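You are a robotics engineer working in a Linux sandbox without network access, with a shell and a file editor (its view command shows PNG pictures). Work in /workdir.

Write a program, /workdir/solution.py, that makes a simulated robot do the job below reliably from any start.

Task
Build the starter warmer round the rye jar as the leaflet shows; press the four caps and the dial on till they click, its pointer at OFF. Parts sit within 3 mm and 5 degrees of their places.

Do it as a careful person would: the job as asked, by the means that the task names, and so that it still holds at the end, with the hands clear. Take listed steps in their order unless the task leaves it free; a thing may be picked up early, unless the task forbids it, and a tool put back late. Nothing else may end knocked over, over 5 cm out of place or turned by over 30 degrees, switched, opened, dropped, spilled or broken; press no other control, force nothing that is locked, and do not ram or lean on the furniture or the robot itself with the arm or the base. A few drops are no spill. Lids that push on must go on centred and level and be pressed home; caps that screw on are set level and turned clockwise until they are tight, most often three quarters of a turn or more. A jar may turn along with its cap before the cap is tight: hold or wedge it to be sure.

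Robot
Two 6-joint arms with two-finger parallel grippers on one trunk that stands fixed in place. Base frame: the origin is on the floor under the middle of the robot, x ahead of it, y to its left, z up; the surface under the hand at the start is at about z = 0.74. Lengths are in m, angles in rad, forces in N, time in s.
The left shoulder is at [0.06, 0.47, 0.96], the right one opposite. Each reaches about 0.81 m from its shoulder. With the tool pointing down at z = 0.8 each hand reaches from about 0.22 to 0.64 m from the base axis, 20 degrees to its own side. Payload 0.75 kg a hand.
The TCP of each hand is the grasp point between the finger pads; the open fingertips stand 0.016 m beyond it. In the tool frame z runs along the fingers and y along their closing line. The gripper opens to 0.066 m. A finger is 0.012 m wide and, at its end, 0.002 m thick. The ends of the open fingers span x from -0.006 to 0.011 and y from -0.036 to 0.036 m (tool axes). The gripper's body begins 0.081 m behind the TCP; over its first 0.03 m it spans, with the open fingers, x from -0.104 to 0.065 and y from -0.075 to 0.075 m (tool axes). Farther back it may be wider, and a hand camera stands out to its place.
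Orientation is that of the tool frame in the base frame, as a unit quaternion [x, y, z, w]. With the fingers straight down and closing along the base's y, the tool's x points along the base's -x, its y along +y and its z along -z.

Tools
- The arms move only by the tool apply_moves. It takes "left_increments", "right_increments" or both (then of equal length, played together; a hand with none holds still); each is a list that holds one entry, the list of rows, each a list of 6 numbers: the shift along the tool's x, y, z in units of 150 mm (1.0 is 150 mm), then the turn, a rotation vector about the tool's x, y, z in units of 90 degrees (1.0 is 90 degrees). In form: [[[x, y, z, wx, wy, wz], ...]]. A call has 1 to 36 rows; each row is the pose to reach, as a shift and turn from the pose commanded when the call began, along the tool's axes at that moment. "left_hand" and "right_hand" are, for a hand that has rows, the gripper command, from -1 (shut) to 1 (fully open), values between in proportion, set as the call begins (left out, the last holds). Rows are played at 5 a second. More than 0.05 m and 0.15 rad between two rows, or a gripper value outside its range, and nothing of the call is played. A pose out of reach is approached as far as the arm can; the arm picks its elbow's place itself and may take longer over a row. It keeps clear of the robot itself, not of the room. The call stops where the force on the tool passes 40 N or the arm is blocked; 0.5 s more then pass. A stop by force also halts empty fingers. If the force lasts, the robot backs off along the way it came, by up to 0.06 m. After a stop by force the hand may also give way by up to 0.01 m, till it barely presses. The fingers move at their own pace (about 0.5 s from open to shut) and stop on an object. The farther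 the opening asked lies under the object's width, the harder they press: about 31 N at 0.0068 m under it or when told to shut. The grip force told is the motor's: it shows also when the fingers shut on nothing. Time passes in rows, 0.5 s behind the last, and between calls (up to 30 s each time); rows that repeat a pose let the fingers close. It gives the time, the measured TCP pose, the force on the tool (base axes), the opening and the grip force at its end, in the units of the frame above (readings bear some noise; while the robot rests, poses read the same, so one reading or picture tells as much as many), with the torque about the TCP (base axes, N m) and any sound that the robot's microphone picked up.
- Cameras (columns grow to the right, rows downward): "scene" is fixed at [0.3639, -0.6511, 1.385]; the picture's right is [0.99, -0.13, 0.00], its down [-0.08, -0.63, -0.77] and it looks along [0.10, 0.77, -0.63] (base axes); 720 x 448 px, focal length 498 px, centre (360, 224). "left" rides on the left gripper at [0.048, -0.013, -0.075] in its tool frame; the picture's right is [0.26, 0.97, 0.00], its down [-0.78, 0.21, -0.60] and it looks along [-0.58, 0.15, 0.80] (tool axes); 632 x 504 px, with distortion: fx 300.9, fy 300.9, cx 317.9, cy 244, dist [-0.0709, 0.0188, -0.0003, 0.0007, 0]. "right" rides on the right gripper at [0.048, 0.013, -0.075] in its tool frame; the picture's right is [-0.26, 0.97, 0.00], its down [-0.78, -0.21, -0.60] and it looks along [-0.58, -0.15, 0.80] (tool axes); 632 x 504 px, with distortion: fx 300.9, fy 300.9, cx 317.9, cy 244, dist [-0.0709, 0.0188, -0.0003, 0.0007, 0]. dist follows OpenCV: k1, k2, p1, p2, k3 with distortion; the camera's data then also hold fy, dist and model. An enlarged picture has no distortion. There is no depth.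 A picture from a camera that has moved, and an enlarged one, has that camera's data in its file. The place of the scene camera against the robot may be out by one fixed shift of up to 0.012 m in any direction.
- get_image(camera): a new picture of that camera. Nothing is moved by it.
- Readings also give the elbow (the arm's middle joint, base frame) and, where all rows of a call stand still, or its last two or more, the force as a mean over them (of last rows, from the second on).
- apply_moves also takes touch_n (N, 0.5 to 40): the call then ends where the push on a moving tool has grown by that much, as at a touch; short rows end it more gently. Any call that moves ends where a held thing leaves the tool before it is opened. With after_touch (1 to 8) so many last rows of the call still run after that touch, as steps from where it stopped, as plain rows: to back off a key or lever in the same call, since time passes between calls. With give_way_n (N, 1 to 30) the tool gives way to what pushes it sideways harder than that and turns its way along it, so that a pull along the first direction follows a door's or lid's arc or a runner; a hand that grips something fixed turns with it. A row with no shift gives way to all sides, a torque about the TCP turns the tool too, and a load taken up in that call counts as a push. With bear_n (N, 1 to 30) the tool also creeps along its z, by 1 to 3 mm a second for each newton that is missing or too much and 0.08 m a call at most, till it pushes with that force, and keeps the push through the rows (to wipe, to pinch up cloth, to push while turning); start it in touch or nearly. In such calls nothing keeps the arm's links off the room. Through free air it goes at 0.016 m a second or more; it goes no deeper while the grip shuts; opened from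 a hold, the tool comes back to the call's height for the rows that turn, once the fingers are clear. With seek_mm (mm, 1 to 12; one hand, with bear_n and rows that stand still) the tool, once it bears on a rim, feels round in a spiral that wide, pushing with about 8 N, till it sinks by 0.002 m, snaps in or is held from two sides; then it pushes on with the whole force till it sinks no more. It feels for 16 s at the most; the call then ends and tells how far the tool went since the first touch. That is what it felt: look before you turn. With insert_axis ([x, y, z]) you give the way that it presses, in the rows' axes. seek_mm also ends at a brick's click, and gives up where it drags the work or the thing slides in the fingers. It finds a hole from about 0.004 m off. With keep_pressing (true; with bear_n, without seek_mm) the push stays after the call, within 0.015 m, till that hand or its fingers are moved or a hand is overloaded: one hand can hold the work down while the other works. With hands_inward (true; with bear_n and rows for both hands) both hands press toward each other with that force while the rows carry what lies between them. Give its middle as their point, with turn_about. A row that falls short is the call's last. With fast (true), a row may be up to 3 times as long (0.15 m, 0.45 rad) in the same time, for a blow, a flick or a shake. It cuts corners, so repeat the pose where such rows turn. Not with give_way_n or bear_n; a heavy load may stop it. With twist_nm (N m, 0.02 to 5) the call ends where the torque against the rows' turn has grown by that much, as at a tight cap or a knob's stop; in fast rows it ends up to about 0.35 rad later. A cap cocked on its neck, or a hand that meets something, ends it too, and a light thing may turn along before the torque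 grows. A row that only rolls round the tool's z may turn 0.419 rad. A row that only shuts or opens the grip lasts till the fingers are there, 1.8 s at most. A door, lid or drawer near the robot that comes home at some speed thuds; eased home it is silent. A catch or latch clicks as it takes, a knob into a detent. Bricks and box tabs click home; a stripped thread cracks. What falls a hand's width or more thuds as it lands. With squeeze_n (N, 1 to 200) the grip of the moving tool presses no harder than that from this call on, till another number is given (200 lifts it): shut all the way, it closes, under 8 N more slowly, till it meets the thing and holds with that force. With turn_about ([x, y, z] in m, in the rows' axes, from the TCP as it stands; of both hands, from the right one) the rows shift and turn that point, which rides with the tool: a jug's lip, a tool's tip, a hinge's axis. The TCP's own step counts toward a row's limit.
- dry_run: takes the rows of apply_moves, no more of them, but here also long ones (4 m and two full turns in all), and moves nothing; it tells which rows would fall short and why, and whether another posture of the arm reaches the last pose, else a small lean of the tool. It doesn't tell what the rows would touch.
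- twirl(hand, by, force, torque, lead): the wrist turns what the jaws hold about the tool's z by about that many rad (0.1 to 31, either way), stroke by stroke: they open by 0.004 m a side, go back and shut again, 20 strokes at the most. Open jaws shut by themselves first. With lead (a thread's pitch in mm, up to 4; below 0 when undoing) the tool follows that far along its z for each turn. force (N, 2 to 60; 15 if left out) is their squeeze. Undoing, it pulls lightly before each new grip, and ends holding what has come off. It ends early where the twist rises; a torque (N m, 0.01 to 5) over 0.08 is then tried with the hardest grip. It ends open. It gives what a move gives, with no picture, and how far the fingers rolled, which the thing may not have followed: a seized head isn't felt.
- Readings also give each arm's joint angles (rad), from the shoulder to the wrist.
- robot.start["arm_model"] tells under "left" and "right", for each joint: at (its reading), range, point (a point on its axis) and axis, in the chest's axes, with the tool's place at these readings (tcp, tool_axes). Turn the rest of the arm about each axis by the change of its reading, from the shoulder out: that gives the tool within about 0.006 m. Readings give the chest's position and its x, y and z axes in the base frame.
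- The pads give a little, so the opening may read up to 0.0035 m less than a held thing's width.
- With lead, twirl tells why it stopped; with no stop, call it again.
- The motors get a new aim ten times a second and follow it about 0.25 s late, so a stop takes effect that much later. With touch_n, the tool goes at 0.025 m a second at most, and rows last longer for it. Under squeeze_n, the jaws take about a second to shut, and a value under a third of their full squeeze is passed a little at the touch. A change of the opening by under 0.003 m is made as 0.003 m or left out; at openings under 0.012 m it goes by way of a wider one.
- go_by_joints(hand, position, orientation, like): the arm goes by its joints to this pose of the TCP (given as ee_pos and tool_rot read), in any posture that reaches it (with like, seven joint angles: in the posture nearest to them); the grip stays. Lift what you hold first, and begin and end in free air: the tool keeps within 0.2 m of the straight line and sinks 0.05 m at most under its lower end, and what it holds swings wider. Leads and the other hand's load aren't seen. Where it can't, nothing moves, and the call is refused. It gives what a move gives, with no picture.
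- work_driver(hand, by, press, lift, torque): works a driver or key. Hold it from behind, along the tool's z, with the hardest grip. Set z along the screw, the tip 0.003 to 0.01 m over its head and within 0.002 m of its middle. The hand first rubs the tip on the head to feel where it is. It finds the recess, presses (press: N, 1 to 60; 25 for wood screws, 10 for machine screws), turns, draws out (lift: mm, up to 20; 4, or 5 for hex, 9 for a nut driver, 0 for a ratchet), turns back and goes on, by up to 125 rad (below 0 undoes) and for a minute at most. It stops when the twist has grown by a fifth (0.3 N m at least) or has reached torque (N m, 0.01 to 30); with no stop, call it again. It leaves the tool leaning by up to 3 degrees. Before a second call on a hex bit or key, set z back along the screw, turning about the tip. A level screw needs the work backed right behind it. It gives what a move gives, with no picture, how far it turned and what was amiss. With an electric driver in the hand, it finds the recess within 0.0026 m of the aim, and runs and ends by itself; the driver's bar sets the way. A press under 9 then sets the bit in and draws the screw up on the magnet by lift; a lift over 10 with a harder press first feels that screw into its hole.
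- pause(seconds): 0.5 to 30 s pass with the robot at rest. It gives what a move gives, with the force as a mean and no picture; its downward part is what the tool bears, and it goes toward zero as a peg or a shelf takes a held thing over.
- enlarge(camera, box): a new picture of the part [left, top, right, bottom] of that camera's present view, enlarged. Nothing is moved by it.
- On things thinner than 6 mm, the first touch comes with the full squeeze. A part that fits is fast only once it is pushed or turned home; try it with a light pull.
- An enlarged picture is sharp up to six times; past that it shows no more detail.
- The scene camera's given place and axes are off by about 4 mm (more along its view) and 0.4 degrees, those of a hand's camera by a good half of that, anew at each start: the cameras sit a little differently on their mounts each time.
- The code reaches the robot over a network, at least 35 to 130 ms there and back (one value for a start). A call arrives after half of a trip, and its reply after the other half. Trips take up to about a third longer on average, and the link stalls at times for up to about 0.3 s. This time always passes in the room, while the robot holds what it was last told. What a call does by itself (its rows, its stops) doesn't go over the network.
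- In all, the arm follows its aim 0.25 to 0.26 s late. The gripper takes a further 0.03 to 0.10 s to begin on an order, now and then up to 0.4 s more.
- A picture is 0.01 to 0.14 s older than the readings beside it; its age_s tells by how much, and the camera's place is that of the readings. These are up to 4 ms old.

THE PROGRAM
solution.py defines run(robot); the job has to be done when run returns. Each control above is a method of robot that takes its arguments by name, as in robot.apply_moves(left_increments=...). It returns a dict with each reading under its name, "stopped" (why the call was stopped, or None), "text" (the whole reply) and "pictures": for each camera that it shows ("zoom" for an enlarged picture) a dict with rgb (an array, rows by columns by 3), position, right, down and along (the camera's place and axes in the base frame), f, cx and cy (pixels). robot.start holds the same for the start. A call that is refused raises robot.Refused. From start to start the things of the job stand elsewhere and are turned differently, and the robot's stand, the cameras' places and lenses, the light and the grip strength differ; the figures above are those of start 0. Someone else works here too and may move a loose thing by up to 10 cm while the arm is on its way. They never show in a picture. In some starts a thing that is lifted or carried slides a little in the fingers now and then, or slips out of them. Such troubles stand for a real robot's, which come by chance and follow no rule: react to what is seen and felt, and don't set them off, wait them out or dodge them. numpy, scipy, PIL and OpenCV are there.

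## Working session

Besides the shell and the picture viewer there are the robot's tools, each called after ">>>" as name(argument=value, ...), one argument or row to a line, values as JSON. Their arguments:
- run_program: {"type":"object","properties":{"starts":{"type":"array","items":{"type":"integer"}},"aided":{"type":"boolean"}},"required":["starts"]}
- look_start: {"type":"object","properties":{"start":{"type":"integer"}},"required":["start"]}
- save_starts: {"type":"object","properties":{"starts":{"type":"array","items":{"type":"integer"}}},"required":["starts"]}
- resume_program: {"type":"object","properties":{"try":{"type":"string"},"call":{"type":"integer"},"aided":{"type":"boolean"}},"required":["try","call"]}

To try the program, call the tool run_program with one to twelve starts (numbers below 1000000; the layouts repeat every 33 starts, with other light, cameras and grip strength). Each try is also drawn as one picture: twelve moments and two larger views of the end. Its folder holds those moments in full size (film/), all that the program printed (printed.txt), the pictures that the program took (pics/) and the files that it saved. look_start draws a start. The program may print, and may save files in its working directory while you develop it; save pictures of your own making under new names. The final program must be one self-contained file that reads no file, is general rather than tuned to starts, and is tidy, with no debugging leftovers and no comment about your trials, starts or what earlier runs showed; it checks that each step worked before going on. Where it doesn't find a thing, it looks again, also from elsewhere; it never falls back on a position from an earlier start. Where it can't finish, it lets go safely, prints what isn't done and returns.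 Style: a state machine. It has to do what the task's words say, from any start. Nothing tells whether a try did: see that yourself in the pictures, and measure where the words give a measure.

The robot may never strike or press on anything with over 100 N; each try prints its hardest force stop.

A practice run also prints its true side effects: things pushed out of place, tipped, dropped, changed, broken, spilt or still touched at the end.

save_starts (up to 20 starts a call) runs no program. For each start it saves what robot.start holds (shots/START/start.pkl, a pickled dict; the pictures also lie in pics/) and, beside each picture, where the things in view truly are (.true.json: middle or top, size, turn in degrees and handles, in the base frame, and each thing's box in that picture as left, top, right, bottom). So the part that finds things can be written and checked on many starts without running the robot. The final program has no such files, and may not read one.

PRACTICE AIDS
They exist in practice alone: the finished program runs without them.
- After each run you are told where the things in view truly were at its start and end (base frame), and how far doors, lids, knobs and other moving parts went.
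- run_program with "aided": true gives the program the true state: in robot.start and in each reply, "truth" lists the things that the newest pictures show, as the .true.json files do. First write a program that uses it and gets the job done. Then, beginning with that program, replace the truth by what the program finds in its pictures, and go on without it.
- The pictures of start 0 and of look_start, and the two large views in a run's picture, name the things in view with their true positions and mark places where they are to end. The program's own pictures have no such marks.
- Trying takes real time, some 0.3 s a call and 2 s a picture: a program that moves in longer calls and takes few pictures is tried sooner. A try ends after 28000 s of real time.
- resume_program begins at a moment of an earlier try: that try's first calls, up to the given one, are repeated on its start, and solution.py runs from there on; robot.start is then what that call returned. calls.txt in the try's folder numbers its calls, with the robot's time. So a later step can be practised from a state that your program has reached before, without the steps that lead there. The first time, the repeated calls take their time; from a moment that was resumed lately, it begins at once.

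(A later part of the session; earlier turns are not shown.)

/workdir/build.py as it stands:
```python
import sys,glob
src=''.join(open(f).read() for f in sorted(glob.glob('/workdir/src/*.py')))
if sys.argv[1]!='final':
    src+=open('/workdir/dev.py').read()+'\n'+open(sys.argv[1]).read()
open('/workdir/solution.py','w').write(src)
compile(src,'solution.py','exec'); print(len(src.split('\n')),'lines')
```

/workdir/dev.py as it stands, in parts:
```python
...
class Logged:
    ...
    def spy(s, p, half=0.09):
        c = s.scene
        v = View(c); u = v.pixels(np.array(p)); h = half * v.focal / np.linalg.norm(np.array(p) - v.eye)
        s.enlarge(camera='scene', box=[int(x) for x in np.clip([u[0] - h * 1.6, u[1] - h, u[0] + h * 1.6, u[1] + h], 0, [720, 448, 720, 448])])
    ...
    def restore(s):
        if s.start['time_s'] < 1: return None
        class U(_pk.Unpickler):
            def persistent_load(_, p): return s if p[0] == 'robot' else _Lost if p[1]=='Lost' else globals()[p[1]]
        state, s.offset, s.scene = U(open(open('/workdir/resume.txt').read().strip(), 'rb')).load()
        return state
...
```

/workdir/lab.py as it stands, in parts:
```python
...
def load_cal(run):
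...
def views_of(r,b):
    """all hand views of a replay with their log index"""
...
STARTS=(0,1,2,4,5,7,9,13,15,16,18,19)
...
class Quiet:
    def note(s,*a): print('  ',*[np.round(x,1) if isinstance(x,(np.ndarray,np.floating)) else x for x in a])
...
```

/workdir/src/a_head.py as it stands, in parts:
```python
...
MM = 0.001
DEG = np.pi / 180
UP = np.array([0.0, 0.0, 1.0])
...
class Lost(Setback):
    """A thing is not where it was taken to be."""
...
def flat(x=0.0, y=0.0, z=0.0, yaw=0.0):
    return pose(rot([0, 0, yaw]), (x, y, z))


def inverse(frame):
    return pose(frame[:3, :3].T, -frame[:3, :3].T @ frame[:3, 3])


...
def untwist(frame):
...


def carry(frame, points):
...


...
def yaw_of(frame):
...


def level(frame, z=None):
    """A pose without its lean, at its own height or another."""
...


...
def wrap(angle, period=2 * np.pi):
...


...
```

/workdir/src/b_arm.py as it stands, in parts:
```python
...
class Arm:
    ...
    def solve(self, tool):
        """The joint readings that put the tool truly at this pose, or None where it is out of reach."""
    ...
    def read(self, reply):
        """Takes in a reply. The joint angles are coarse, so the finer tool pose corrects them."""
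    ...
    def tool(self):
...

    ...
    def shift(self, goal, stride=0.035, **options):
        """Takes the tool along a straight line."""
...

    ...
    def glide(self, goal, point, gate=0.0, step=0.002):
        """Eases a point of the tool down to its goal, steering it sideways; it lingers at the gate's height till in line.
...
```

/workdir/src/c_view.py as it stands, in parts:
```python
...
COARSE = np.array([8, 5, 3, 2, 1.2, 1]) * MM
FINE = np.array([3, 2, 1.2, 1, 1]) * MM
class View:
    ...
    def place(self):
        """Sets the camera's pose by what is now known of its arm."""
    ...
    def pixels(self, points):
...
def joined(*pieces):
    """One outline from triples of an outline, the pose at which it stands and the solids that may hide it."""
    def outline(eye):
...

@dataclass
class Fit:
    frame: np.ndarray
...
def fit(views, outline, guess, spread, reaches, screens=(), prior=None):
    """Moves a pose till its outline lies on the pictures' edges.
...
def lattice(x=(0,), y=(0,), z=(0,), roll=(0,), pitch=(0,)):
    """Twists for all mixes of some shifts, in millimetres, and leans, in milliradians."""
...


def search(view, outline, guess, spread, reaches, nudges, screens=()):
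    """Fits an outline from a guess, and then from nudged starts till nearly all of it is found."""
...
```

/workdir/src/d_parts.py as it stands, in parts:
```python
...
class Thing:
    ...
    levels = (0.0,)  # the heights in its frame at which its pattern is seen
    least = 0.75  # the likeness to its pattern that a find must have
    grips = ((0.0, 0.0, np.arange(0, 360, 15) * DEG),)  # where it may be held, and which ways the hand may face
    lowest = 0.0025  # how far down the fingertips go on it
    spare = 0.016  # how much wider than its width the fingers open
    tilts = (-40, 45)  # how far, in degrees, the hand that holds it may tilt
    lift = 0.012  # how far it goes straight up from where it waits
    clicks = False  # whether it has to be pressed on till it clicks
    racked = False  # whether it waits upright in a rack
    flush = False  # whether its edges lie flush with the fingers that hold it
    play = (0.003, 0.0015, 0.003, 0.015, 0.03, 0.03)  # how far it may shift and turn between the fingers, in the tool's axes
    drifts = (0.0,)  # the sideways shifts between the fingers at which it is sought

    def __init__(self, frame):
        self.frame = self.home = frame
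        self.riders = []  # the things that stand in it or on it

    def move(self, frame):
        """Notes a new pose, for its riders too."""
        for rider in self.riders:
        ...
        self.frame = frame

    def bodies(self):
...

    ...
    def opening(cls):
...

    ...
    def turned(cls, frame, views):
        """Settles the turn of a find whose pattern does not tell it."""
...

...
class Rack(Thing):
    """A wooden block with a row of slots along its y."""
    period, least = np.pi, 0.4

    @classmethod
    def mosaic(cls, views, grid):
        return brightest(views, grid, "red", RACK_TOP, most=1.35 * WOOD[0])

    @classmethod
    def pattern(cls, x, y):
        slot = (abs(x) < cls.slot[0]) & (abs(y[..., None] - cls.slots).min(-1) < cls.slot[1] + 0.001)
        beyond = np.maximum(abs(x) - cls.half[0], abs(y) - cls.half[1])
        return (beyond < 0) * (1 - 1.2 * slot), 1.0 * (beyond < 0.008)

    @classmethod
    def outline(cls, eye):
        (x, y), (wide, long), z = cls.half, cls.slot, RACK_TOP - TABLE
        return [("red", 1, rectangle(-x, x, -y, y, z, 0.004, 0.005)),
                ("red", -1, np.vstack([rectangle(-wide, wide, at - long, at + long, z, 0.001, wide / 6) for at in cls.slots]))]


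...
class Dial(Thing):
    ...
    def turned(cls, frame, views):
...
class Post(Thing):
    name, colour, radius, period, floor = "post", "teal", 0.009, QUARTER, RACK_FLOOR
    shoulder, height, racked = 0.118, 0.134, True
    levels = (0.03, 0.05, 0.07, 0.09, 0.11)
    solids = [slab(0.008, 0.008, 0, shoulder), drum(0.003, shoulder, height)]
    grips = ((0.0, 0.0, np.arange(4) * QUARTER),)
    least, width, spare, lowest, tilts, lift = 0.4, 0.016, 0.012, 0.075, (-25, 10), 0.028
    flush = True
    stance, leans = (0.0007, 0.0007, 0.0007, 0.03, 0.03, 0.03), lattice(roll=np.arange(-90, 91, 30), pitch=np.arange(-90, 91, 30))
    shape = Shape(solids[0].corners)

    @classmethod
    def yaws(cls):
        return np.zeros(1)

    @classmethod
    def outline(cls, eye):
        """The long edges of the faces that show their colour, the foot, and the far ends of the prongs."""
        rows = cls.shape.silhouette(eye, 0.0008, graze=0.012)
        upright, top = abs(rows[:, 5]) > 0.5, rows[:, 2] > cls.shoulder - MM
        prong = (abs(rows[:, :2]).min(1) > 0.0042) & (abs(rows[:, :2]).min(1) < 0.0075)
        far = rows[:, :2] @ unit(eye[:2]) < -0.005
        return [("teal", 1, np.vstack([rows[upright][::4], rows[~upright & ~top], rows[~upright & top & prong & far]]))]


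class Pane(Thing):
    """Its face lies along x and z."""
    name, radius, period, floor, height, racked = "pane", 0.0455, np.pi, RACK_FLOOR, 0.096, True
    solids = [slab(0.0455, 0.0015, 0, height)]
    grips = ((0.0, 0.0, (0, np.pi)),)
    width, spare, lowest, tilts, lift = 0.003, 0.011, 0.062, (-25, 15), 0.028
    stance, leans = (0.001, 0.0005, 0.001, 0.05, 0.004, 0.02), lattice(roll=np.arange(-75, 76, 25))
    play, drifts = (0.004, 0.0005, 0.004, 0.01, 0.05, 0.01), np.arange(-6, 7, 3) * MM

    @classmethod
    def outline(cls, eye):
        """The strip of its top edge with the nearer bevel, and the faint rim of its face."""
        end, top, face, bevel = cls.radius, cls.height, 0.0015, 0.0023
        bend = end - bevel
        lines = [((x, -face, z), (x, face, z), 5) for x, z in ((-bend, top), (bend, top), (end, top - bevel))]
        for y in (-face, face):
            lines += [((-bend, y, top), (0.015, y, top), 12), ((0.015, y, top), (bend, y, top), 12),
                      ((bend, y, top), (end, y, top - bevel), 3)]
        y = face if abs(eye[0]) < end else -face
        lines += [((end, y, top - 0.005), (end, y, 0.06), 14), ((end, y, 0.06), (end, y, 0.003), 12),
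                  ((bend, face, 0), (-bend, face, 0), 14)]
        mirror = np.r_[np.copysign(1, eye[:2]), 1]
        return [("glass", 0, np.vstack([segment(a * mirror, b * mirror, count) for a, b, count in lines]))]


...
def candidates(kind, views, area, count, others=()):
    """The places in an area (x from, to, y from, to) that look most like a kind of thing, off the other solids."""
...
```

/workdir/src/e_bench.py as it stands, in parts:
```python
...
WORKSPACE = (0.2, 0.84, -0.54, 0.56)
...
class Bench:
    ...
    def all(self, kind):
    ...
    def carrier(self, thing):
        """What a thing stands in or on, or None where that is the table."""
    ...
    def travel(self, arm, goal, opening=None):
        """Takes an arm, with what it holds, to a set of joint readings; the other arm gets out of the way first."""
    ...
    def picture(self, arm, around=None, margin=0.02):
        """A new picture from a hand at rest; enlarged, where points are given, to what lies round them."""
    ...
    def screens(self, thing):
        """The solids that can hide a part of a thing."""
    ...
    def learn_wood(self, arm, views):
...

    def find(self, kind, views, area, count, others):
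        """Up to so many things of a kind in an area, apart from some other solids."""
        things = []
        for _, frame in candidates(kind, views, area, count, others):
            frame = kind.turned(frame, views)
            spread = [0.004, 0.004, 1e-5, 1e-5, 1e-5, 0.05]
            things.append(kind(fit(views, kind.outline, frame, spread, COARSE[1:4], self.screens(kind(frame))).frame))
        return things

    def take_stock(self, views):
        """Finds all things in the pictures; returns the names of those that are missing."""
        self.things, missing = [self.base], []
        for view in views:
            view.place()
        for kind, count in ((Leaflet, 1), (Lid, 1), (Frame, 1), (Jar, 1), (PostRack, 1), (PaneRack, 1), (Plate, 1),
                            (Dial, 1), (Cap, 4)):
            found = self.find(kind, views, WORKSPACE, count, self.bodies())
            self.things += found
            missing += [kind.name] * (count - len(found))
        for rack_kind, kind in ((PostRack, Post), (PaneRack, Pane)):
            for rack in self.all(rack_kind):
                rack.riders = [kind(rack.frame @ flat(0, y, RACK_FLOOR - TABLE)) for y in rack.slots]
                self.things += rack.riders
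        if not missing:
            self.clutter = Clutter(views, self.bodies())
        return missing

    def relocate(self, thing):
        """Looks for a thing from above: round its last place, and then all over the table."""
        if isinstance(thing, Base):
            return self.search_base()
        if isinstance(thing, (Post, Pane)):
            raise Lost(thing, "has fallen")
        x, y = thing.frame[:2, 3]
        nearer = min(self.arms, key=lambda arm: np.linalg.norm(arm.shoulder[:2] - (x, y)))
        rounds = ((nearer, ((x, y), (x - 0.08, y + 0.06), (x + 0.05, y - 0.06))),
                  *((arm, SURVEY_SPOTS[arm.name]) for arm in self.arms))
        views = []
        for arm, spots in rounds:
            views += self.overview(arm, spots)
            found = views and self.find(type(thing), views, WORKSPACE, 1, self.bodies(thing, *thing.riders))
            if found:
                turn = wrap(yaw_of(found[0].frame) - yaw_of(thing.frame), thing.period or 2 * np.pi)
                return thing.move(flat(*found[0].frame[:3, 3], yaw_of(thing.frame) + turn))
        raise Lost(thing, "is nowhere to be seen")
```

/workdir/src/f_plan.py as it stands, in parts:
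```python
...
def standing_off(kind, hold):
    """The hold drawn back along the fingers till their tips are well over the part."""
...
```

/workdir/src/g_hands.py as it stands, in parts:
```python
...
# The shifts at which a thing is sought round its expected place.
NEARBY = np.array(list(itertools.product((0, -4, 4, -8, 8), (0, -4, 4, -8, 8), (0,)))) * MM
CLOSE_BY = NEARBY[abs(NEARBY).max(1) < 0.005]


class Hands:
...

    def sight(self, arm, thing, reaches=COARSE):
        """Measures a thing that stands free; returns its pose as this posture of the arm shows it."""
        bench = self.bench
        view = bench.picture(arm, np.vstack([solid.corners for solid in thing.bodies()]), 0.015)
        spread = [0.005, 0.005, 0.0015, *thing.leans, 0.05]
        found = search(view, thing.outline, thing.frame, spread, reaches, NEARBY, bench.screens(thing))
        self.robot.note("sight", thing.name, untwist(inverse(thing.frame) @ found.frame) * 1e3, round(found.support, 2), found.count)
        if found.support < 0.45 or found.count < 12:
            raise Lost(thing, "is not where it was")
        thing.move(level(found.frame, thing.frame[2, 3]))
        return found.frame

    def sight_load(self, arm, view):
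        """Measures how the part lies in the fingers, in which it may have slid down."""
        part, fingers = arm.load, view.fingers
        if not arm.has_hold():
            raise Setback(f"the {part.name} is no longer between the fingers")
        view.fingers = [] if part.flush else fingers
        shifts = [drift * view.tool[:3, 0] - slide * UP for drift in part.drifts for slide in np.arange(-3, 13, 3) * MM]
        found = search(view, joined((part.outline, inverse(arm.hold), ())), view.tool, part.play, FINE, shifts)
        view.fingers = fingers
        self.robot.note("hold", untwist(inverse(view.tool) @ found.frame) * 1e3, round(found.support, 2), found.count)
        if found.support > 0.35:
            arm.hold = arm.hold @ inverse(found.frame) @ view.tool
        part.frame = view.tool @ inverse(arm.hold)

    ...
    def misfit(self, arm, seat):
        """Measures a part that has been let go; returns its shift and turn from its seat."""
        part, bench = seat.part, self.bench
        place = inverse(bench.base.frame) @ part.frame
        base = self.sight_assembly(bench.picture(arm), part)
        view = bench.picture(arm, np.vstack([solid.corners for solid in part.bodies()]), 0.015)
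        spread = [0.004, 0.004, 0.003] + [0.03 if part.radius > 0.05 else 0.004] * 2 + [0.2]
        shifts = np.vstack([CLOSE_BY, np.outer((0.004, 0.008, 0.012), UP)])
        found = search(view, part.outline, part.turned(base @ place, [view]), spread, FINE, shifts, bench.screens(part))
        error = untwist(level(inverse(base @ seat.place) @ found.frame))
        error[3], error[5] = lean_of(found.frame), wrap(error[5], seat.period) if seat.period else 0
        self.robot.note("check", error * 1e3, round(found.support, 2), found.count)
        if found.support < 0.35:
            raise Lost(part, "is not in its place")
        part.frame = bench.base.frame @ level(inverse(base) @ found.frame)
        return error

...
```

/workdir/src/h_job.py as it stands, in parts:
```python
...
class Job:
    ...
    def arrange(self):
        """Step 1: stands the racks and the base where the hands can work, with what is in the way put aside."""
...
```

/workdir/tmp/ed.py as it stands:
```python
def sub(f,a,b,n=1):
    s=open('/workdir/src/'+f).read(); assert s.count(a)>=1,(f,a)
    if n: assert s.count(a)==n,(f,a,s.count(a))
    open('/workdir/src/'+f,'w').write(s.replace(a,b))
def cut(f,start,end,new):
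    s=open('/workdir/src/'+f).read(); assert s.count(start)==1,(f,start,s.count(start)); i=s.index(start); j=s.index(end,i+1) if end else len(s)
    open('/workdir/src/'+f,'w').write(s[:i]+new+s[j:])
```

```bash
cd /workdir && python3 - <<'E'
exec(open('/workdir/tmp/ed.py').read())
sub('d_parts.py','''    flush = True
    stance, leans = (0.0007, 0.0007, 0.0007, 0.03, 0.03, 0.03), lattice(roll=np.arange(-90, 91, 30), pitch=np.arange(-90, 91, 30))
''','''    flush = True
    crown, stance, leans = 0.0, (0.0007, 0.0007, 0.001, 0.03, 0.03, 0.02), lattice(roll=(0, -35, 35), pitch=(0, -35, 35))
''')
sub('d_parts.py','''    stance, leans = (0.001, 0.0005''','''    crown, stance, leans = 0.085, (0.001, 0.0005''')
sub('d_parts.py','''    racked = False  # whether it waits upright in a rack
''','''    racked = False  # whether it waits upright in a rack
    crown = stance = leans = None  # there: the height above which it shows well, how far it may lean, and where it is sought
''')
sub('c_view.py','''@dataclass
class Fit:''','''def above(outline, height):
    return lambda eye: [(name, sign, rows[rows[:, 2] >= height]) for name, sign, rows in outline(eye)]


@dataclass
class Fit:''')
sub('g_hands.py','''NEARBY = np.array(list(itertools.product((0, -4, 4, -8, 8), (0, -4, 4, -8, 8), (0,)))) * MM
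CLOSE_BY = NEARBY[abs(NEARBY).max(1) < 0.005]
''','''NEARBY, CLOSE_BY = lattice((0, -4, 4, -8, 8), (0, -4, 4, -8, 8)), lattice((0, -4, 4), (0, -4, 4))
STANDING = (0.005, 0.005, 0.0015, 0.004, 0.004, 0.05)  # how far from its expected pose a thing on the table may show
''')
cut('g_hands.py','    def sight(self, arm','    def sight_load(','''    def sight(self, arm, thing, reaches=COARSE):
        """Measures a thing from close by; returns its pose as this posture of the arm shows it.

        Of a part in a rack, the rack tells where its foot is and its own top how it leans.
        """
        bench, rack = self.bench, self.bench.carrier(thing)
        view = bench.picture(arm, np.vstack([solid.corners for solid in thing.bodies()]), 0.015)
        if not isinstance(rack, Rack):
            return self.accept(thing, search(view, thing.outline, thing.frame, STANDING, reaches, NEARBY, bench.screens(thing)))
        slot = inverse(rack.frame) @ thing.frame
        stand = self.accept(rack, search(view, rack.outline, rack.frame, STANDING, COARSE[1:], NEARBY, bench.screens(rack)))
        return self.accept(thing, search(view, above(thing.outline, thing.crown), stand @ slot, thing.stance, FINE, thing.leans,
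                                         bench.screens(thing)))

    def accept(self, thing, found):
        self.robot.note("sight", thing.name, untwist(inverse(thing.frame) @ found.frame) * 1e3, round(found.support, 2), found.count)
        if found.support < 0.4 or found.count < 12:
            raise Lost(thing, "is not where it was")
        thing.move(level(found.frame, thing.frame[2, 3]))
        return found.frame

''')
sub('g_hands.py','''        shifts = [drift * view.tool[:3, 0] - slide * UP for drift in part.drifts for slide in np.arange(-3, 13, 3) * MM]
        found = search(view, joined((part.outline, inverse(arm.hold), ())), view.tool, part.play, FINE, shifts)
''','''        slides = lattice(x=part.drifts, z=range(-3, 13, 3))
        slides[:, :3] = slides[:, :1] * (1, 0, 0) - slides[:, 2:3] * view.tool[2, :3]
        found = search(view, joined((part.outline, inverse(arm.hold), ())), view.tool, part.play, FINE, slides)
''')
sub('d_parts.py','np.arange(-6, 7, 3) * MM','range(-6, 7, 3)')
sub('d_parts.py','drifts = (0.0,)  # the sideways shifts between the fingers at which it is sought','drifts = (0,)  # the sideways shifts between the fingers, in millimetres, at which it is sought')
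sub('g_hands.py','''        shifts = np.vstack([CLOSE_BY, np.outer((0.004, 0.008, 0.012), UP)])
        found = search(view, part.outline, part.turned(base @ place, [view]), spread, FINE, shifts, bench.screens(part))
''','''        nudges = np.vstack([CLOSE_BY, lattice(z=(4, 8, 12))])
        found = search(view, part.outline, part.turned(base @ place, [view]), spread, FINE, nudges, bench.screens(part))
''')
E
cat > exp/t_stock2.py <<'E'
exec(open('/workdir/lab.py').read())
for n in STARTS:
    r,b,c=load_cal(f'009_start{n}');V=[v for v in views_of(r,b) if c['tags'].get(v.index)=='survey']
    for a in b.arms:b.learn_wood(a,[v for v in V if v.arm is a])
    t0=time.time();m=b.take_stock(V);out=f'{n} {m} %.1fs'%(time.time()-t0)
    for kind,name in((Post,'corner post'),(Pane,'warmer pane')):
        T=[t for t in c['truth'] if t['name']==name];P=b.all(kind)
        E=np.array([min([np.r_[(p.frame[:2,3]-t['centre'][:2])*1e3,wrap(yaw_of(p.frame)-t['yaw']*DEG,kind.period or 1e-9)/DEG] for p in P],key=lambda e:np.hypot(*e[:2])) for t in T])
        out+=f' {kind.name} {E.mean(0).round(0)}'
    known=[s for t in b.things if isinstance(t,(Base,Leaflet,Lid,Frame,Jar)) for s in t.bodies()]
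    for K in (PostRack,PaneRack):
        l=K.least;K.least=0
        out+=' '+str([round(float(s),2) for s,_ in candidates(K,V,WORKSPACE,3,known)]);K.least=l
    print(out)
E
python3 exp/t_stock2.py
```

```text
0 [] 18.3s post [ 2. -5. -0.] pane [-0. -5. -0.] [0.72, 0.4, 0.37] [0.73, 0.42, 0.31]
1 [] 16.9s post [ 1. -4.  0.] pane [-0. -3.  0.] [0.62, 0.35, 0.33] [0.65, 0.37, 0.34]
2 [] 16.6s post [-3.  2.  0.] pane [-3.  2. -0.] [0.64, 0.38, 0.38] [0.67, 0.42, 0.37]
4 [] 18.2s post [-4.  2.  1.] pane [-4.  3.  0.] [0.7, 0.39, 0.38] [0.68, 0.35, 0.3]
5 [] 17.5s post [ 1. -2. -0.] pane [ 0. -2. -0.] [0.64, 0.4, 0.38] [0.55, 0.34, 0.31]
7 [] 17.2s post [5. 3. 1.] pane [ 5.  2. -0.] [0.65, 0.46, 0.42] [0.62, 0.43, 0.37]
9 [] 14.2s post [-0.  0. -0.] pane [0. 1. 0.] [0.54, 0.42, 0.4] [0.5, 0.43, 0.39]
13 [] 15.3s post [ 5. -3. -0.] pane [ 4. -2. -0.] [0.53, 0.47, 0.39] [0.65, 0.41, 0.4]
15 [] 13.9s post [ 0. -5.  0.] pane [-0. -4. -0.] [0.56, 0.39, 0.38] [0.64, 0.43, 0.4]
16 [] 13.7s post [-3.  0. -0.] pane [-4. -0.  0.] [0.64, 0.41, 0.38] [0.62, 0.42, 0.39]
18 [] 13.0s post [ 2. -2. -0.] pane [ 0. -2. -1.] [0.51, 0.44, 0.36] [0.64, 0.39, 0.36]
19 [] 15.9s post [-8. -1. -0.] pane [-8. -1.  0.] [0.6, 0.43, 0.4] [0.63, 0.43, 0.41]
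```

```bash
cd /workdir && cat > exp/t_stock3.py <<'E'
exec(open('/workdir/lab.py').read())
rows={}
for n in STARTS:
    r,b,c=load_cal(f'009_start{n}');V=[v for v in views_of(r,b) if c['tags'].get(v.index)=='survey']
    for a in b.arms:b.learn_wood(a,[v for v in V if v.arm is a])
    b.things=[b.base]
    for v in V:v.place()
    for kind,count in ((Leaflet, 1), (Lid, 1), (Frame, 1), (Jar, 1), (PaneRack, 1), (PostRack, 1), (Plate, 1),(Dial, 1), (Cap, 4)):
        l=kind.least;kind.least=0.2;out=[]
        for s,frame in candidates(kind,V,WORKSPACE,count+2,b.bodies()):
            frame=kind.turned(frame,V)
            f=fit(V,kind.outline,frame,[0.004,0.004,1e-5,1e-5,1e-5,0.05],COARSE[1:4],b.screens(kind(frame)))
            out.append((s,f.support,f.frame))
        kind.least=l
        b.things+=[kind(o[2]) for o in out[:count]]
        rows.setdefault(kind.name,[]).append('%2d/%2d>%s'%(min(o[0] for o in out[:count])*100,min(o[1] for o in out[:count])*100,','.join('%d/%d'%(o[0]*100,o[1]*100) for o in out[count:])))
for k,v in rows.items():print(k,'  '.join(v))
E
python3 exp/t_stock3.py
```

```text
leaflet 93/65>49/9,48/2  91/71>56/1,50/1  92/61>60/47,50/3  84/58>59/4,57/0  90/76>66/4,46/2  86/53>64/3,51/3  86/81>61/3,49/2  74/75>58/4,57/46  89/71>57/6,53/45  90/57>49/10,49/0  88/43>51/1,50/0  92/82>61/4,52/7
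lid 97/69>38/5,36/8  96/78>45/26,43/6  96/75>42/5,34/10  97/84>41/26,37/2  94/78>46/6,39/7  96/80>42/5,37/5  96/80>38/4,28/0  97/87>42/5,38/4  96/86>35/4,31/0  96/78>41/6,37/11  97/54>44/7,30/1  96/65>31/3,30/2
top frame 91/64>37/7,36/8  92/66>67/23,25/0  91/70>43/5,35/7  91/80>55/15,30/5  91/61>38/9,36/0  92/57>43/6,36/7  91/52>46/10,35/5  92/64>39/7,32/3  94/69>42/18,26/0  90/77>41/7,35/10  91/71>38/2,35/4  91/42>37/4,35/5
jar 94/76>  94/61>  97/87>  97/74>  94/65>  94/77>  96/85>  89/46>  85/50>  94/72>  93/70>  96/65>24/5
pane rack 72/45>41/13,31/9  64/39>37/3,34/6  66/39>41/10,36/0  67/45>34/0,29/12  54/41>34/10,31/7  62/43>43/11,36/10  50/49>42/10,38/6  65/30>41/13,39/5  63/55>42/9,40/16  62/44>42/14,38/5  63/43>38/9,35/4  63/40>42/0,40/14
post rack 72/58>40/6,36/8  62/53>32/1,32/13  64/49>37/11,37/3  69/51>37/7,35/1  64/51>40/13,37/17  64/54>46/5,37/12  53/59>41/2,39/6  53/49>46/14,38/11  55/59>39/15,38/7  63/61>40/8,37/7  50/56>44/4,36/7  59/46>42/10,39/10
heat plate 96/63>69/21,55/8  93/51>65/11,52/8  94/63>68/24,65/12  95/73>58/25,52/15  94/63>70/17,54/9  95/65>67/27,65/23  96/57>64/21,62/15  95/47>57/8,56/8  95/70>62/26,58/10  94/80>71/20,62/19  95/56>73/23,68/18  95/62>77/26,69/20
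dial 93/79>  94/54>  93/56>  94/70>  93/68>  94/77>  94/57>  93/72>  92/75>  81/53>  93/54>  73/49>
cap 91/75>61/13,61/5  90/76>70/11,62/14  91/82>59/12,57/1  92/96>77/1,61/28  87/67>69/7,65/4  92/61>70/13,63/0  92/68>71/8,63/6  91/66>64/21,61/6  92/67>64/0,62/5  89/79>72/2,66/3  90/73>56/0,56/2  87/53>59/9,58/0
```

```bash
cd /workdir && python3 - <<'E'
exec(open('/workdir/tmp/ed.py').read())
cut('e_bench.py','    def find(self, kind','    def take_stock','''    def find(self, kind, views, count, others):
        """Up to so many things of a kind, apart from some other solids; both their pattern and their outline have to fit."""
        finds = []
        for score, frame in candidates(kind, views, WORKSPACE, count + 2, others):
            frame = kind.turned(frame, views)
            found = fit(views, kind.outline, frame, [0.004, 0.004, 1e-5, 1e-5, 1e-5, 0.05], COARSE[1:4], self.screens(kind(frame)))
            if found.support > 0.22:
                finds.append((score + found.support, kind(found.frame)))
        return [thing for _, thing in sorted(finds, key=lambda find: -find[0])[:count]]

''')
sub('e_bench.py','(PostRack, 1), (PaneRack, 1), (Plate, 1)','(PaneRack, 1), (PostRack, 1), (Plate, 1)')
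sub('e_bench.py','self.find(kind, views, WORKSPACE, count, self.bodies())','self.find(kind, views, count, self.bodies())')
sub('e_bench.py','self.find(type(thing), views, WORKSPACE, 1,','self.find(type(thing), views, 1,')
sub('d_parts.py','period, least = np.pi, 0.4','period, least = np.pi, 0.35')
E
grep -n -B6 -A3 "in the way of the fingers" runs/026_start7/trace.txt runs/026_start9/trace.txt | cut -c1-330 | cut -d- -f2- | head -70; grep -h -A8 "^drag base" runs/026_start*/trace.txt runs/024_start*/trace.txt| grep -E "^drag|glide|grip" | cut -c1-260
```

```text
47-   grip [-0.3  0.7  1.  -0.4 -8.6 -0.5] 15.9
48-   hold [-0.3  0.1 -0.2 -0.2 -0.3  0.1] 1.0 11
49-@227 321s arrange
50-drag base left tilt -10 [0.48  0.058] -> [0.401 0.007] -8
51-   glide 0.0,0.2,9/3 -0.0,0.3,8/3 -0.0,0.9,5/2 0.3,0.6,4/2 1.5,-0.8,3/2 1.3,-0.5,3/1 0.1,0.8,0/2
52-   sight base [-0.1 -0.1 -0.1  0.8  0.  -0.5] 1.0 59
runs/026_start7/trace.txt:53:Setback: the base is in the way of the fingers.
54-@240 338s recover
55-@244 346s arrange
56-drag base left tilt -10 [0.48  0.058] -> [0.4   0.007] -8
57-   glide 1.1,2.3,12/2 0.5,1.4,10/2 -0.5,0.9,8/1 -0.7,1.1,7/1 0.1,-0.5,8/2 0.2,-0.9,7/2 0.8,-1.3,6/2 0.8,-0.9,4/1 1.1,-0.8,4/11
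58-   sight base [ 0.   0.7 -0.1  1.5  0.5 -0.1] 1.0 64
runs/026_start7/trace.txt:59:Setback: the base is in the way of the fingers.
60-@256 363s recover
61-@260 371s arrange
62-drag base left tilt -10 [0.48  0.058] -> [0.4   0.007] -8
63-   glide 1.0,2.6,12/2 -0.6,1.1,10/2 -0.8,1.1,9/0 -0.8,1.0,7/1 0.9,-0.7,7/2 0.1,0.1,4/3 0.1,0.1,4/5 0.3,-0.0,4/8
64-   sight base [ 0.   0.3 -0.3  1.5  0.4 -0.4] 1.0 62
runs/026_start7/trace.txt:65:Setback: the base is in the way of the fingers.
66-@271 386s recover
67-@275 394s arrange
68-drag base left tilt -10 [0.48  0.058] -> [0.4   0.007] -8
69-   glide -1.1,3.1,10/1 -0.7,2.0,8/1 -0.6,0.7,7/1 -0.4,0.5,7/1 -0.4,0.6,5/2 -0.3,0.4,4/4 0.3,0.4,3/13
70-   sight base [-0.3  0.3 -0.   1.5 -0.  -1.8] 0.99 66
runs/026_start7/trace.txt:71:Setback: the base is in the way of the fingers.
72-@289 412s recover
-
66-   grip [ 0.4 -0.2  1.1 -4.9  7.7  2.6] 16.8
67-   hold [-0.5 -0.4  0.7  0.7 -1.1  0. ] 1.0 13
68-@290 398s arrange
69-drag base left tilt -0 [0.393 0.096] -> [0.336 0.057] 39
70-   glide 0.4,2.4,10/2 0.7,1.7,8/2 0.2,1.0,6/3 0.6,1.0,6/1 0.6,0.9,5/1 -0.3,-1.5,5/1 -0.1,-0.2,5/2 -0.0,0.1,3/2 0.9,0.6,2/2 1.0,0.8,-0/2
71-   sight base [-0.4  0.4 -0.5  0.  -0.4  2.9] 0.98 42
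runs/026_start9/trace.txt:72:Setback: the base is in the way of the fingers.
73-@301 414s recover
74-@305 419s arrange
75-drag base left tilt -0 [0.392 0.096] -> [0.348 0.048] 34
drag base right tilt 15 [ 0.462 -0.014] -> [0.338 0.07 ] -65
   glide -1.5,-0.9,11/2 -1.5,-1.1,10/1 -0.9,-0.6,9/2 -0.9,-0.8,9/1 -0.2,-0.3,9/2 0.6,0.6,8/2 -1.3,-1.9,5/1 -0.2,-0.9,4/0 -0.0,-0.6,3/2 -0.1,-0.4,1/2 0.1,-0.2,0/3
drag base right tilt 15 [ 0.46  -0.016] -> [0.339 0.063] -67
   glide -5.5,-3.0,10/2 -2.7,0.7,10/1 -1.7,-0.4,9/1 -1.2,-0.5,9/1 -1.1,-0.5,9/1 -0.3,-1.1,9/2 1.1,0.9,9/2 1.4,1.2,9/0 1.1,-0.4,7/1 0.2,-0.6,5/2 -0.4,-0.8,3/2 -0.6,-0.6,2/1 0.0,0.1,0/4
   grip [  0.1   0.4  -0.8 -19.  -16.8   1.3] 9.6
drag base left tilt 5 [0.353 0.051] -> [0.312 0.047] -18
   glide -0.7,0.9,10/2 -1.2,1.3,7/2 -0.9,0.2,6/0 -0.2,0.2,5/1 -0.1,0.1,4/2 0.0,0.4,3/3 0.2,0.2,1/2 0.4,-0.1,-0/3
   grip [-0.1  0.2 -0.1 -1.9 -6.6  2.1] 9.6
drag base left tilt -15 [0.524 0.054] -> [0.351 0.066] 87
   glide -1.6,-1.4,5/1 0.3,0.2,4/2 1.4,1.0,4/2 0.3,0.0,2/1 -0.3,-0.8,-0/1
   glide -2.1,0.1,11/2 -2.7,1.2,6/2 -0.9,0.1,5/1 -1.5,0.5,3/3 -1.4,0.2,1/4 -1.4,0.1,1/7 -1.2,0.1,1/8
   grip [ -0.8   0.2  -1.8 -12.    7.9  -2.9] 9.4
drag base left tilt 10 [0.582 0.028] -> [0.433 0.001] 66
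   glide -1.2,-0.5,4/2 0.9,0.1,4/2 1.3,0.2,4/2 -0.2,-1.2,4/1 0.6,0.0,4/2 1.4,0.8,3/1 0.1,-0.0,1/1 -0.8,0.2,-0/3
   glide -2.5,1.4,9/1 -1.5,0.7,9/2 -1.4,0.8,9/1 -0.1,-0.3,9/0 0.4,-0.2,9/3 1.3,-0.7,8/2 -0.6,0.9,5/2 -0.1,1.0,5/2 -0.2,1.4,2/3 1.4,-0.2,-1/1
   grip [ -1.2  -0.2  -0.    5.9 -10.8  -2.1] 9.700000000000001
drag base left tilt -0 [0.46  0.019] -> [0.383 0.061] 32
   glide 0.2,-0.4,13/1 0.0,-0.5,12/1 -0.3,0.1,10/2 -0.5,0.3,7/2 -0.3,-0.2,5/4 0.0,-0.2,5/5 0.3,-0.6,2/3 0.4,-0.2,1/2 0.6,-0.2,-0/4
   grip [-0.6  0.2 -0.2  1.6 -7.2  4.4] 9.700000000000001
drag base left tilt 5 [0.518 0.106] -> [0.389 0.095] -52
   glide 0.7,-2.0,10/2 0.2,-1.0,8/1 -0.7,0.1,5/1 -0.4,0.1,5/0 0.4,0.7,3/2 0.2,0.6,1/1 0.4,0.4,0/4
   glide -0.5,-1.1,11/2 -0.4,-1.3,10/2 -0.7,0.6,9/-0 -0.6,0.7,7/2 -0.1,0.1,7/2 0.1,-0.0,6/1 0.3,-0.2,3/2 0.2,-0.1,1/1 0.5,-0.3,-0/3
   grip [-0.2 -0.5 -0.1  7.5 -3.2 -8.8] 9.700000000000001
drag base right tilt 5 [0.391 0.093] -> [0.336 0.066] -25
   glide 0.2,1.5,12/2 1.0,1.6,11/2 0.9,1.2,8/2 0.9,1.6,6/1 -1.1,-1.7,5/1 0.1,-0.2,5/2 0.7,-0.2,4/3 0.4,0.2,3/2 0.6,0.6,2/2 0.6,0.6,-0/4
   glide -1.1,-0.5,10/1 -1.6,-1.3,9/1 -0.2,-0.2,8/0 0.1,-0.4,8/0 0.2,0.2,7/2 0.6,0.4,5/2 0.7,0.8,4/2 0.5,0.2,1/1 0.5,0.0,1/5 0.4,0.1,1/2 0.6,0.2,0/4
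   grip [-0.6 -0.3 -0.4 -4.6 -7.8  1.2] 9.700000000000001
drag base left tilt -10 [0.48  0.058] -> [0.401 0.007] -8
   glide 0.0,0.2,9/3 -0.0,0.3,8/3 -0.0,0.9,5/2 0.3,0.6,4/2 1.5,-0.8,3/2 1.3,-0.5,3/1 0.1,0.8,0/2
drag base left tilt -10 [0.48  0.058] -> [0.4   0.007] -8
   glide 1.1,2.3,12/2 0.5,1.4,10/2 -0.5,0.9,8/1 -0.7,1.1,7/1 0.1,-0.5,8/2 0.2,-0.9,7/2 0.8,-1.3,6/2 0.8,-0.9,4/1 1.1,-0.8,4/11
drag base left tilt -10 [0.48  0.058] -> [0.4   0.007] -8
   glide 1.0,2.6,12/2 -0.6,1.1,10/2 -0.8,1.1,9/0 -0.8,1.0,7/1 0.9,-0.7,7/2 0.1,0.1,4/3 0.1,0.1,4/5 0.3,-0.0,4/8
drag base left tilt -10 [0.48  0.058] -> [0.4   0.007] -8
   glide -1.1,3.1,10/1 -0.7,2.0,8/1 -0.6,0.7,7/1 -0.4,0.5,7/1 -0.4,0.6,5/2 -0.3,0.4,4/4 0.3,0.4,3/13
drag base left tilt -15 [0.504 0.076] -> [0.39  0.102] 54
   glide -1.8,-1.6,5/2 0.7,1.0,5/1 1.0,0.8,5/1 -0.6,-0.4,4/1 0.3,0.7,4/2 0.6,0.5,4/1 -0.1,0.1,2/1 0.5,0.1,1/2 0.2,-0.1,-0/3
   glide -1.7,-0.8,12/2 -1.7,-0.7,10/2 -1.8,0.5,8/2 -0.5,-0.8,7/1 -0.4,-0.8,7/1 0.0,-0.5,7/2 0.7,-0.4,6/2 0.5,-0.3,5/2 0.3,0.1,3/4 0.3,0.1,3/5 0.3,-0.0,3/7 0.4,-0.1,3/9
   grip [ 0.8  0.4 -2.4 -9.3 12.5 -7.7] 9.4
drag base left tilt -0 [0.393 0.096] -> [0.336 0.057] 39
   glide 0.4,2.4,10/2 0.7,1.7,8/2 0.2,1.0,6/3 0.6,1.0,6/1 0.6,0.9,5/1 -0.3,-1.5,5/1 -0.1,-0.2,5/2 -0.0,0.1,3/2 0.9,0.6,2/2 1.0,0.8,-0/2
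drag base left tilt -0 [0.392 0.096] -> [0.348 0.048] 34
   glide 0.4,-1.2,12/2 0.3,-1.0,9/2 -0.9,0.1,8/1 -1.2,0.5,7/1 -1.5,0.7,7/3 -1.3,0.5,7/10
   glide -0.0,-0.2,13/1 -0.1,-0.0,11/2 0.4,-0.5,10/2 0.2,0.0,7/2 0.3,-0.4,5/2 0.6,-0.3,3/2 1.0,-0.8,2/1 0.6,-0.3,-0/4
   grip [-0.9 -0.1 -0.3  1.1  3.2 -1.6] 9.700000000000001
drag base right tilt -15 [ 0.463 -0.013] -> [0.335 0.052] -82
   glide 2.8,0.7,12/1 0.3,-0.9,11/1 0.8,-0.3,11/2 1.7,0.8,10/1 0.8,1.5,10/1 -0.5,0.5,10/1 -1.1,-0.5,7/2 -0.3,0.2,6/1 -0.6,-0.1,4/2 -0.1,0.3,3/3 0.6,0.9,2/8
   grip [  0.3   0.9  -2.5   8.    8.9 -14.3] 9.6
drag base right tilt 15 [ 0.472 -0.041] -> [0.339 0.056] -73
   glide -1.0,0.1,4/2 -1.0,0.7,4/1 -1.0,0.9,3/1 -0.8,0.6,3/1 -0.5,0.7,3/6 0.2,0.9,3/9
   glide -1.8,-2.0,10/1 -1.8,-1.7,8/2 -0.4,-0.6,7/1 -0.4,-0.2,7/1 -0.5,0.0,6/1 -0.2,0.3,4/2 0.5,0.8,3/1 -0.2,0.3,1/1 -0.2,0.6,0/2
   grip [ -0.5   0.4  -0.5  11.7 -14.5  -1.5] 9.799999999999999
drag base right tilt -0 [ 0.429 -0.032] -> [0.339 0.035] -52
   glide 1.7,0.2,10/2 0.8,0.7,7/2 -0.2,0.2,6/2 -0.9,0.2,4/3 -0.9,0.5,3/2 -0.4,-0.8,2/7 -0.2,-0.7,2/13
   glide -0.5,-0.2,13/1 -0.9,-0.4,12/3 -0.9,-0.7,10/2 -0.9,-0.7,8/1 0.1,0.3,8/1 0.1,0.2,7/1 0.1,0.1,5/1 0.4,0.3,5/4 0.5,0.2,2/2 0.9,0.9,1/2 0.8,0.8,-1/3
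   grip [-0.3  0.9  0.1 -8.6 -7.1  6. ] 9.6
drag base left tilt -0 [0.354 0.025] -> [0.311 0.052] -16
   glide -0.8,1.5,10/1 -0.2,0.8,9/2 0.3,-0.3,9/1 0.4,-0.4,9/2 0.6,-0.6,7/3 0.5,-0.3,5/2 0.4,-0.2,3/3 0.6,0.0,3/4 0.5,-0.1,2/4 0.4,0.0,-0/3
   grip [-0.2  0.2  0.1  2.9 -8.3  3.1] 9.6
drag base left tilt 15 [0.582 0.028] -> [0.447 0.031] 56
   glide -0.9,0.0,5/2 -0.6,0.3,5/2 -0.2,0.1,3/2 1.1,0.7,1/3 2.3,1.6,1/2 2.0,1.4,1/5 1.9,1.3,1/7 1.8,1.1,0/7
   glide -3.9,1.8,7/2 -2.5,1.5,7/2 -1.7,1.4,4/2 -0.0,-0.3,3/1 -0.1,0.1,1/1 0.0,-0.2,0/2
   grip [ -0.3  -0.1  -0.5  17.6 -14.6  -3.3] 9.700000000000001
drag base left tilt -5 [0.467 0.048] -> [0.402 0.075] 31
   glide -1.2,-0.8,12/2 -0.2,1.0,10/2 -0.7,1.3,9/1 0.5,0.1,8/1 0.6,-0.0,8/1 0.9,-0.3,7/3 -0.3,0.2,5/4 -0.9,-0.3,4/4 -2.1,0.3,-0/1
   grip [-1.  -1.8  0.3  4.6 -1.8 -3.8] 9.700000000000001
drag base left tilt -5 [0.404 0.077] -> [0.38  0.065] 6
   glide -0.1,-1.0,13/2 -0.1,-0.1,12/2 0.3,-0.1,9/2 0.1,-0.1,7/2 0.3,-0.2,6/1 0.3,-0.4,4/5 -0.6,-1.0,2/1 -1.2,-0.8,-0/2
   grip [-0.9 -1.3 -0.4  4.6  1.3 -3.8] 9.700000000000001
drag base left tilt -15 [0.504 0.076] -> [0.387 0.062] 57
   glide -3.4,2.6,4/2 -1.5,1.4,4/2 -0.1,0.6,4/1 0.4,0.2,2/1 0.4,0.2,2/7 0.9,-0.3,1/12
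   glide -3.5,1.7,9/1 -2.5,1.4,8/2 -1.0,0.9,8/2 0.8,0.1,8/1 1.3,-0.4,8/2 0.3,0.3,6/0 0.2,0.5,6/2 -0.4,0.6,3/1 -0.5,0.4,3/3 0.3,-0.4,3/2 0.8,-1.7,2/13
   grip [  1.4   1.8  -2.4 -15.2  14.2   0. ] 9.4
drag base left tilt -0 [0.397 0.069] -> [0.34  0.052] 37
   glide -1.1,-0.6,12/1 -0.9,-0.5,10/1 -0.5,0.2,9/1 -0.6,0.9,7/2 -0.5,0.8,6/5 0.8,0.2,5/3 1.1,0.2,1/1 1.5,-0.4,0/2
   grip [-1.4  0.4 -0.5  3.  -2.1 -0.3] 9.700000000000001
```

```bash
cd /workdir && cat > exp/r_bg.py <<'E'

def dev_run(robot):
    job,name=robot.restore()
    state=job.arrange();d=job.plan;arm=d.arm;b=job.bench;H=job.hands;part=d.handle
    print(state.__name__,d.hold.round(4))
    b.travel(arm, arm.solve(part.frame @ standing_off(type(part), d.hold)), part.opening())
    seen = H.sight(arm, part)
    arm.shift(seen @ standing_off(type(part), d.hold) @ flat(z=0.006))
    V=[]
    for dx in (0,-2,2,-1,1):
        hold=d.hold@flat(x=dx*MM)
        arm.shift(level(seen) @ hold @ flat(z=-0.014), stride=0.01)
        r=arm.glide(level(seen) @ hold, np.zeros(3), gate=0.007)
        robot.note('dx',dx,r*1e3,untwist(inverse(level(seen) @ hold) @ arm.tool)*1e3)
        s2=H.sight(arm,part,FINE)
        robot.note('astray',untwist(inverse(s2 @ d.hold) @ arm.tool)*1e3)
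        v=b.picture(arm,carry(arm.tool,[[0,0,.016],[0,.012,.016],[0,-.012,.016]]),.012)
        im=v.rgb.copy()
        for u in v.pixels(np.vstack([np.linspace(a,c,8) for f in v.fingers for a,c in ((f.corners[0],f.corners[2]),(f.corners[2],f.corners[6]),(f.corners[0],f.corners[4]))])): cv2.circle(im,tuple(int(x) for x in u),2,(255,0,0),-1)
        V.append(im)
        if dx==0: robot.spy(arm.tool[:3,3],.03)
    cv2.imwrite('tips.png',np.vstack([np.hstack(V[:3]),np.hstack(V[3:]+V[:1])])[...,::-1])
E
python3 build.py exp/r_bg.py; echo /workdir/runs/026_start7/ck_227.pkl > resume.txt
```

```text
2208 lines
```

>>> resume_program(
  try="026_start7",
  call=227,
)

```text
start 7: the program ran to its end; ended at 388 s after 85 calls; force stops 0; side effects: sw base is still touched; picture: runs/027_start7/film.png
truly, at the start (base frame, m): warmer base middle [0.447, 0.054, 0.762], turned -88.0 degrees; heat plate middle [0.335, 0.209, 0.746], turned -38.0 degrees; rye starter jar middle [0.649, 0.09, 0.778], turned -85.0 degrees; corner post middle [0.48, 0.346, 0.813], turned -84.0 degrees; warmer pane middle [0.454, 0.23, 0.794], turned -90.0 degrees; corner post middle [0.529, 0.352, 0.813], turned -84.0 degrees; warmer pane middle [0.499, 0.23, 0.794], turned -90.0 degrees; corner post middle [0.579, 0.358, 0.813], turned -84.0 degrees; warmer pane middle [0.544, 0.23, 0.794], turned -90.0 degrees; corner post middle [0.629, 0.363, 0.813], turned -84.0 degrees; warmer pane middle [0.589, 0.229, 0.794], turned -90.0 degrees; top frame middle [0.442, -0.115, 0.744], turned -90.0 degrees; warmer lid middle [0.638, -0.094, 0.755], turned -2.0 degrees; post cap middle [0.31, 0.051, 0.746], turned -66.0 degrees; post cap middle [0.28, -0.076, 0.746],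 turned -10.0 degrees; post cap middle [0.302, -0.178, 0.746], turned -79.0 degrees
truly, at the end (base frame, m): warmer base middle [0.447, 0.054, 0.762], turned -88.0 degrees; heat plate middle [0.36, 0.341, 0.746], turned -67.0 degrees; rye starter jar middle [0.649, 0.09, 0.778], turned -85.0 degrees; corner post middle [0.48, 0.346, 0.813], turned -84.0 degrees; warmer pane middle [0.421, 0.199, 0.794], turned -76.0 degrees; corner post middle [0.529, 0.352, 0.813], turned -84.0 degrees; warmer pane middle [0.464, 0.212, 0.794], turned -75.0 degrees; corner post middle [0.579, 0.358, 0.813], turned -84.0 degrees; warmer pane middle [0.508, 0.223, 0.794], turned -76.0 degrees; corner post middle [0.629, 0.363, 0.813], turned -84.0 degrees; warmer pane middle [0.552, 0.233, 0.794], turned -76.0 degrees; top frame middle [0.527, -0.225, 0.744], turned -75.0 degrees; warmer lid middle [0.638, -0.094, 0.755], turned -2.0 degrees; post cap middle [0.306, 0.191, 0.746], turned -49.0 degrees; post cap middle [0.28, -0.076, 0.746], turned -10.0 degrees; post cap middle [0.302, -0.178, 0.746], turned -79.0 degrees
drag [[ 0.9848 -0.      0.1736 -0.0523]
 [-0.     -1.     -0.      0.063 ]
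 [ 0.1736  0.     -0.9848  0.0108]
 [ 0.      0.      0.      1.    ]]
   sight base [-1.1  0.1 -0.5  0.5 -1.3  7.9] 0.83 50
   glide -0.6,3.0,7/1 -0.5,2.3,7/-0 0.1,0.4,9/1 0.2,-1.6,9/1 -0.4,-0.9,9/1 -0.6,-0.8,9/1 -0.0,0.3,8/1 -0.3,0.5,5/1 1.2,-0.1,5/2 2.0,-0.5,5/2 0.9,0.4,3/4 1.0,0.4,3/5 1.1,0.3,3/7 1.2,0.3,3/11
   dx 0 3.2 [ 0.3 -1.2 -3.2 14.1 10.5  6.4]
   sight base [ 0.7  0.  -0.4  0.5 -0.2 -7.2] 0.97 35
   astray [-0.9 -0.8 -3.2 14.9 10.3 -0.8]
   glide 1.1,2.8,8/0 0.6,1.1,8/0 0.6,1.0,8/-0 0.2,0.2,8/1 0.4,-0.8,8/1 -0.2,-1.2,7/1 -0.3,-1.1,7/0 -0.2,-1.0,7/1 0.3,-1.1,6/1 1.1,-0.1,4/2 1.5,-0.2,4/2 0.8,0.4,1/2 0.4,0.4,0/1
   dx -2 0.0 [-0.3 -0.4 -0.1  5.7  5.3  5.8]
   sight base [ 0.  -0.5 -0.   0.5 -0.1 -0.2] 0.97 36
   astray [-3.6 -0.5  0.2  6.6  5.2 -1.6]
   glide 0.6,1.6,14/1 0.8,0.4,14/1 1.3,-0.9,14/1 0.1,0.1,10/0 0.0,-0.0,10/2 -0.5,0.0,8/1 0.0,-0.3,8/2 -0.6,-0.1,5/1 -0.2,-0.3,5/3 0.0,-0.4,4/6 0.1,-0.4,4/8
   dx 2 4.4 [ 1.2 -0.1 -4.2 13.8  5.2 10.9]
   sight base [ 0.1  0.2 -0.5  0.8 -0.1  0.1] 1.0 33
   astray [ 1.9  0.1 -4.4 14.2  5.1  3.6]
   glide -1.1,0.7,10/0 -0.6,0.9,10/0 -0.4,0.8,10/0 -0.4,0.7,10/0 0.1,0.3,11/0 0.9,-0.4,9/-1 -0.7,0.1,8/-1 -0.5,0.5,6/0 -0.1,0.2,6/1 0.7,-0.2,7/1 0.8,-0.3,7/1 2.3,-1.4,7/2 -0.4,0.3,3/0 -0.2,-0.4,2/1 0.7,-0.6,2/1 1.2,-0.5,1/2 0.7,-0.0,-2/1
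   dx -1 -1.8 [-0.3 -0.7  1.7 11.5  7.9  3.1]
   sight base [-0.   0.1 -0.3  0.3 -0.2  0.2] 1.0 34
   astray [-2.5 -0.5  1.7 12.5  7.6 -4. ]
   glide 0.5,2.0,15/0 0.7,1.1,15/1 0.5,0.8,15/1 0.3,-0.1,15/1 1.5,-0.8,15/1 1.9,-1.1,14/1 0.1,0.1,10/1 -0.3,0.1,7/0 -0.4,0.1,7/2 0.1,-0.9,5/4 0.5,-1.0,4/10
   dx 1 4.4 [ 1.7 -0.5 -4.1 13.3 13.9  8.9]
   sight base [-0.5 -0.  -0.4 -0.8  0.  -6.4] 1.0 31
   astray [ 1.6  0.  -4.3 16.5 13.8 -4.2]
```

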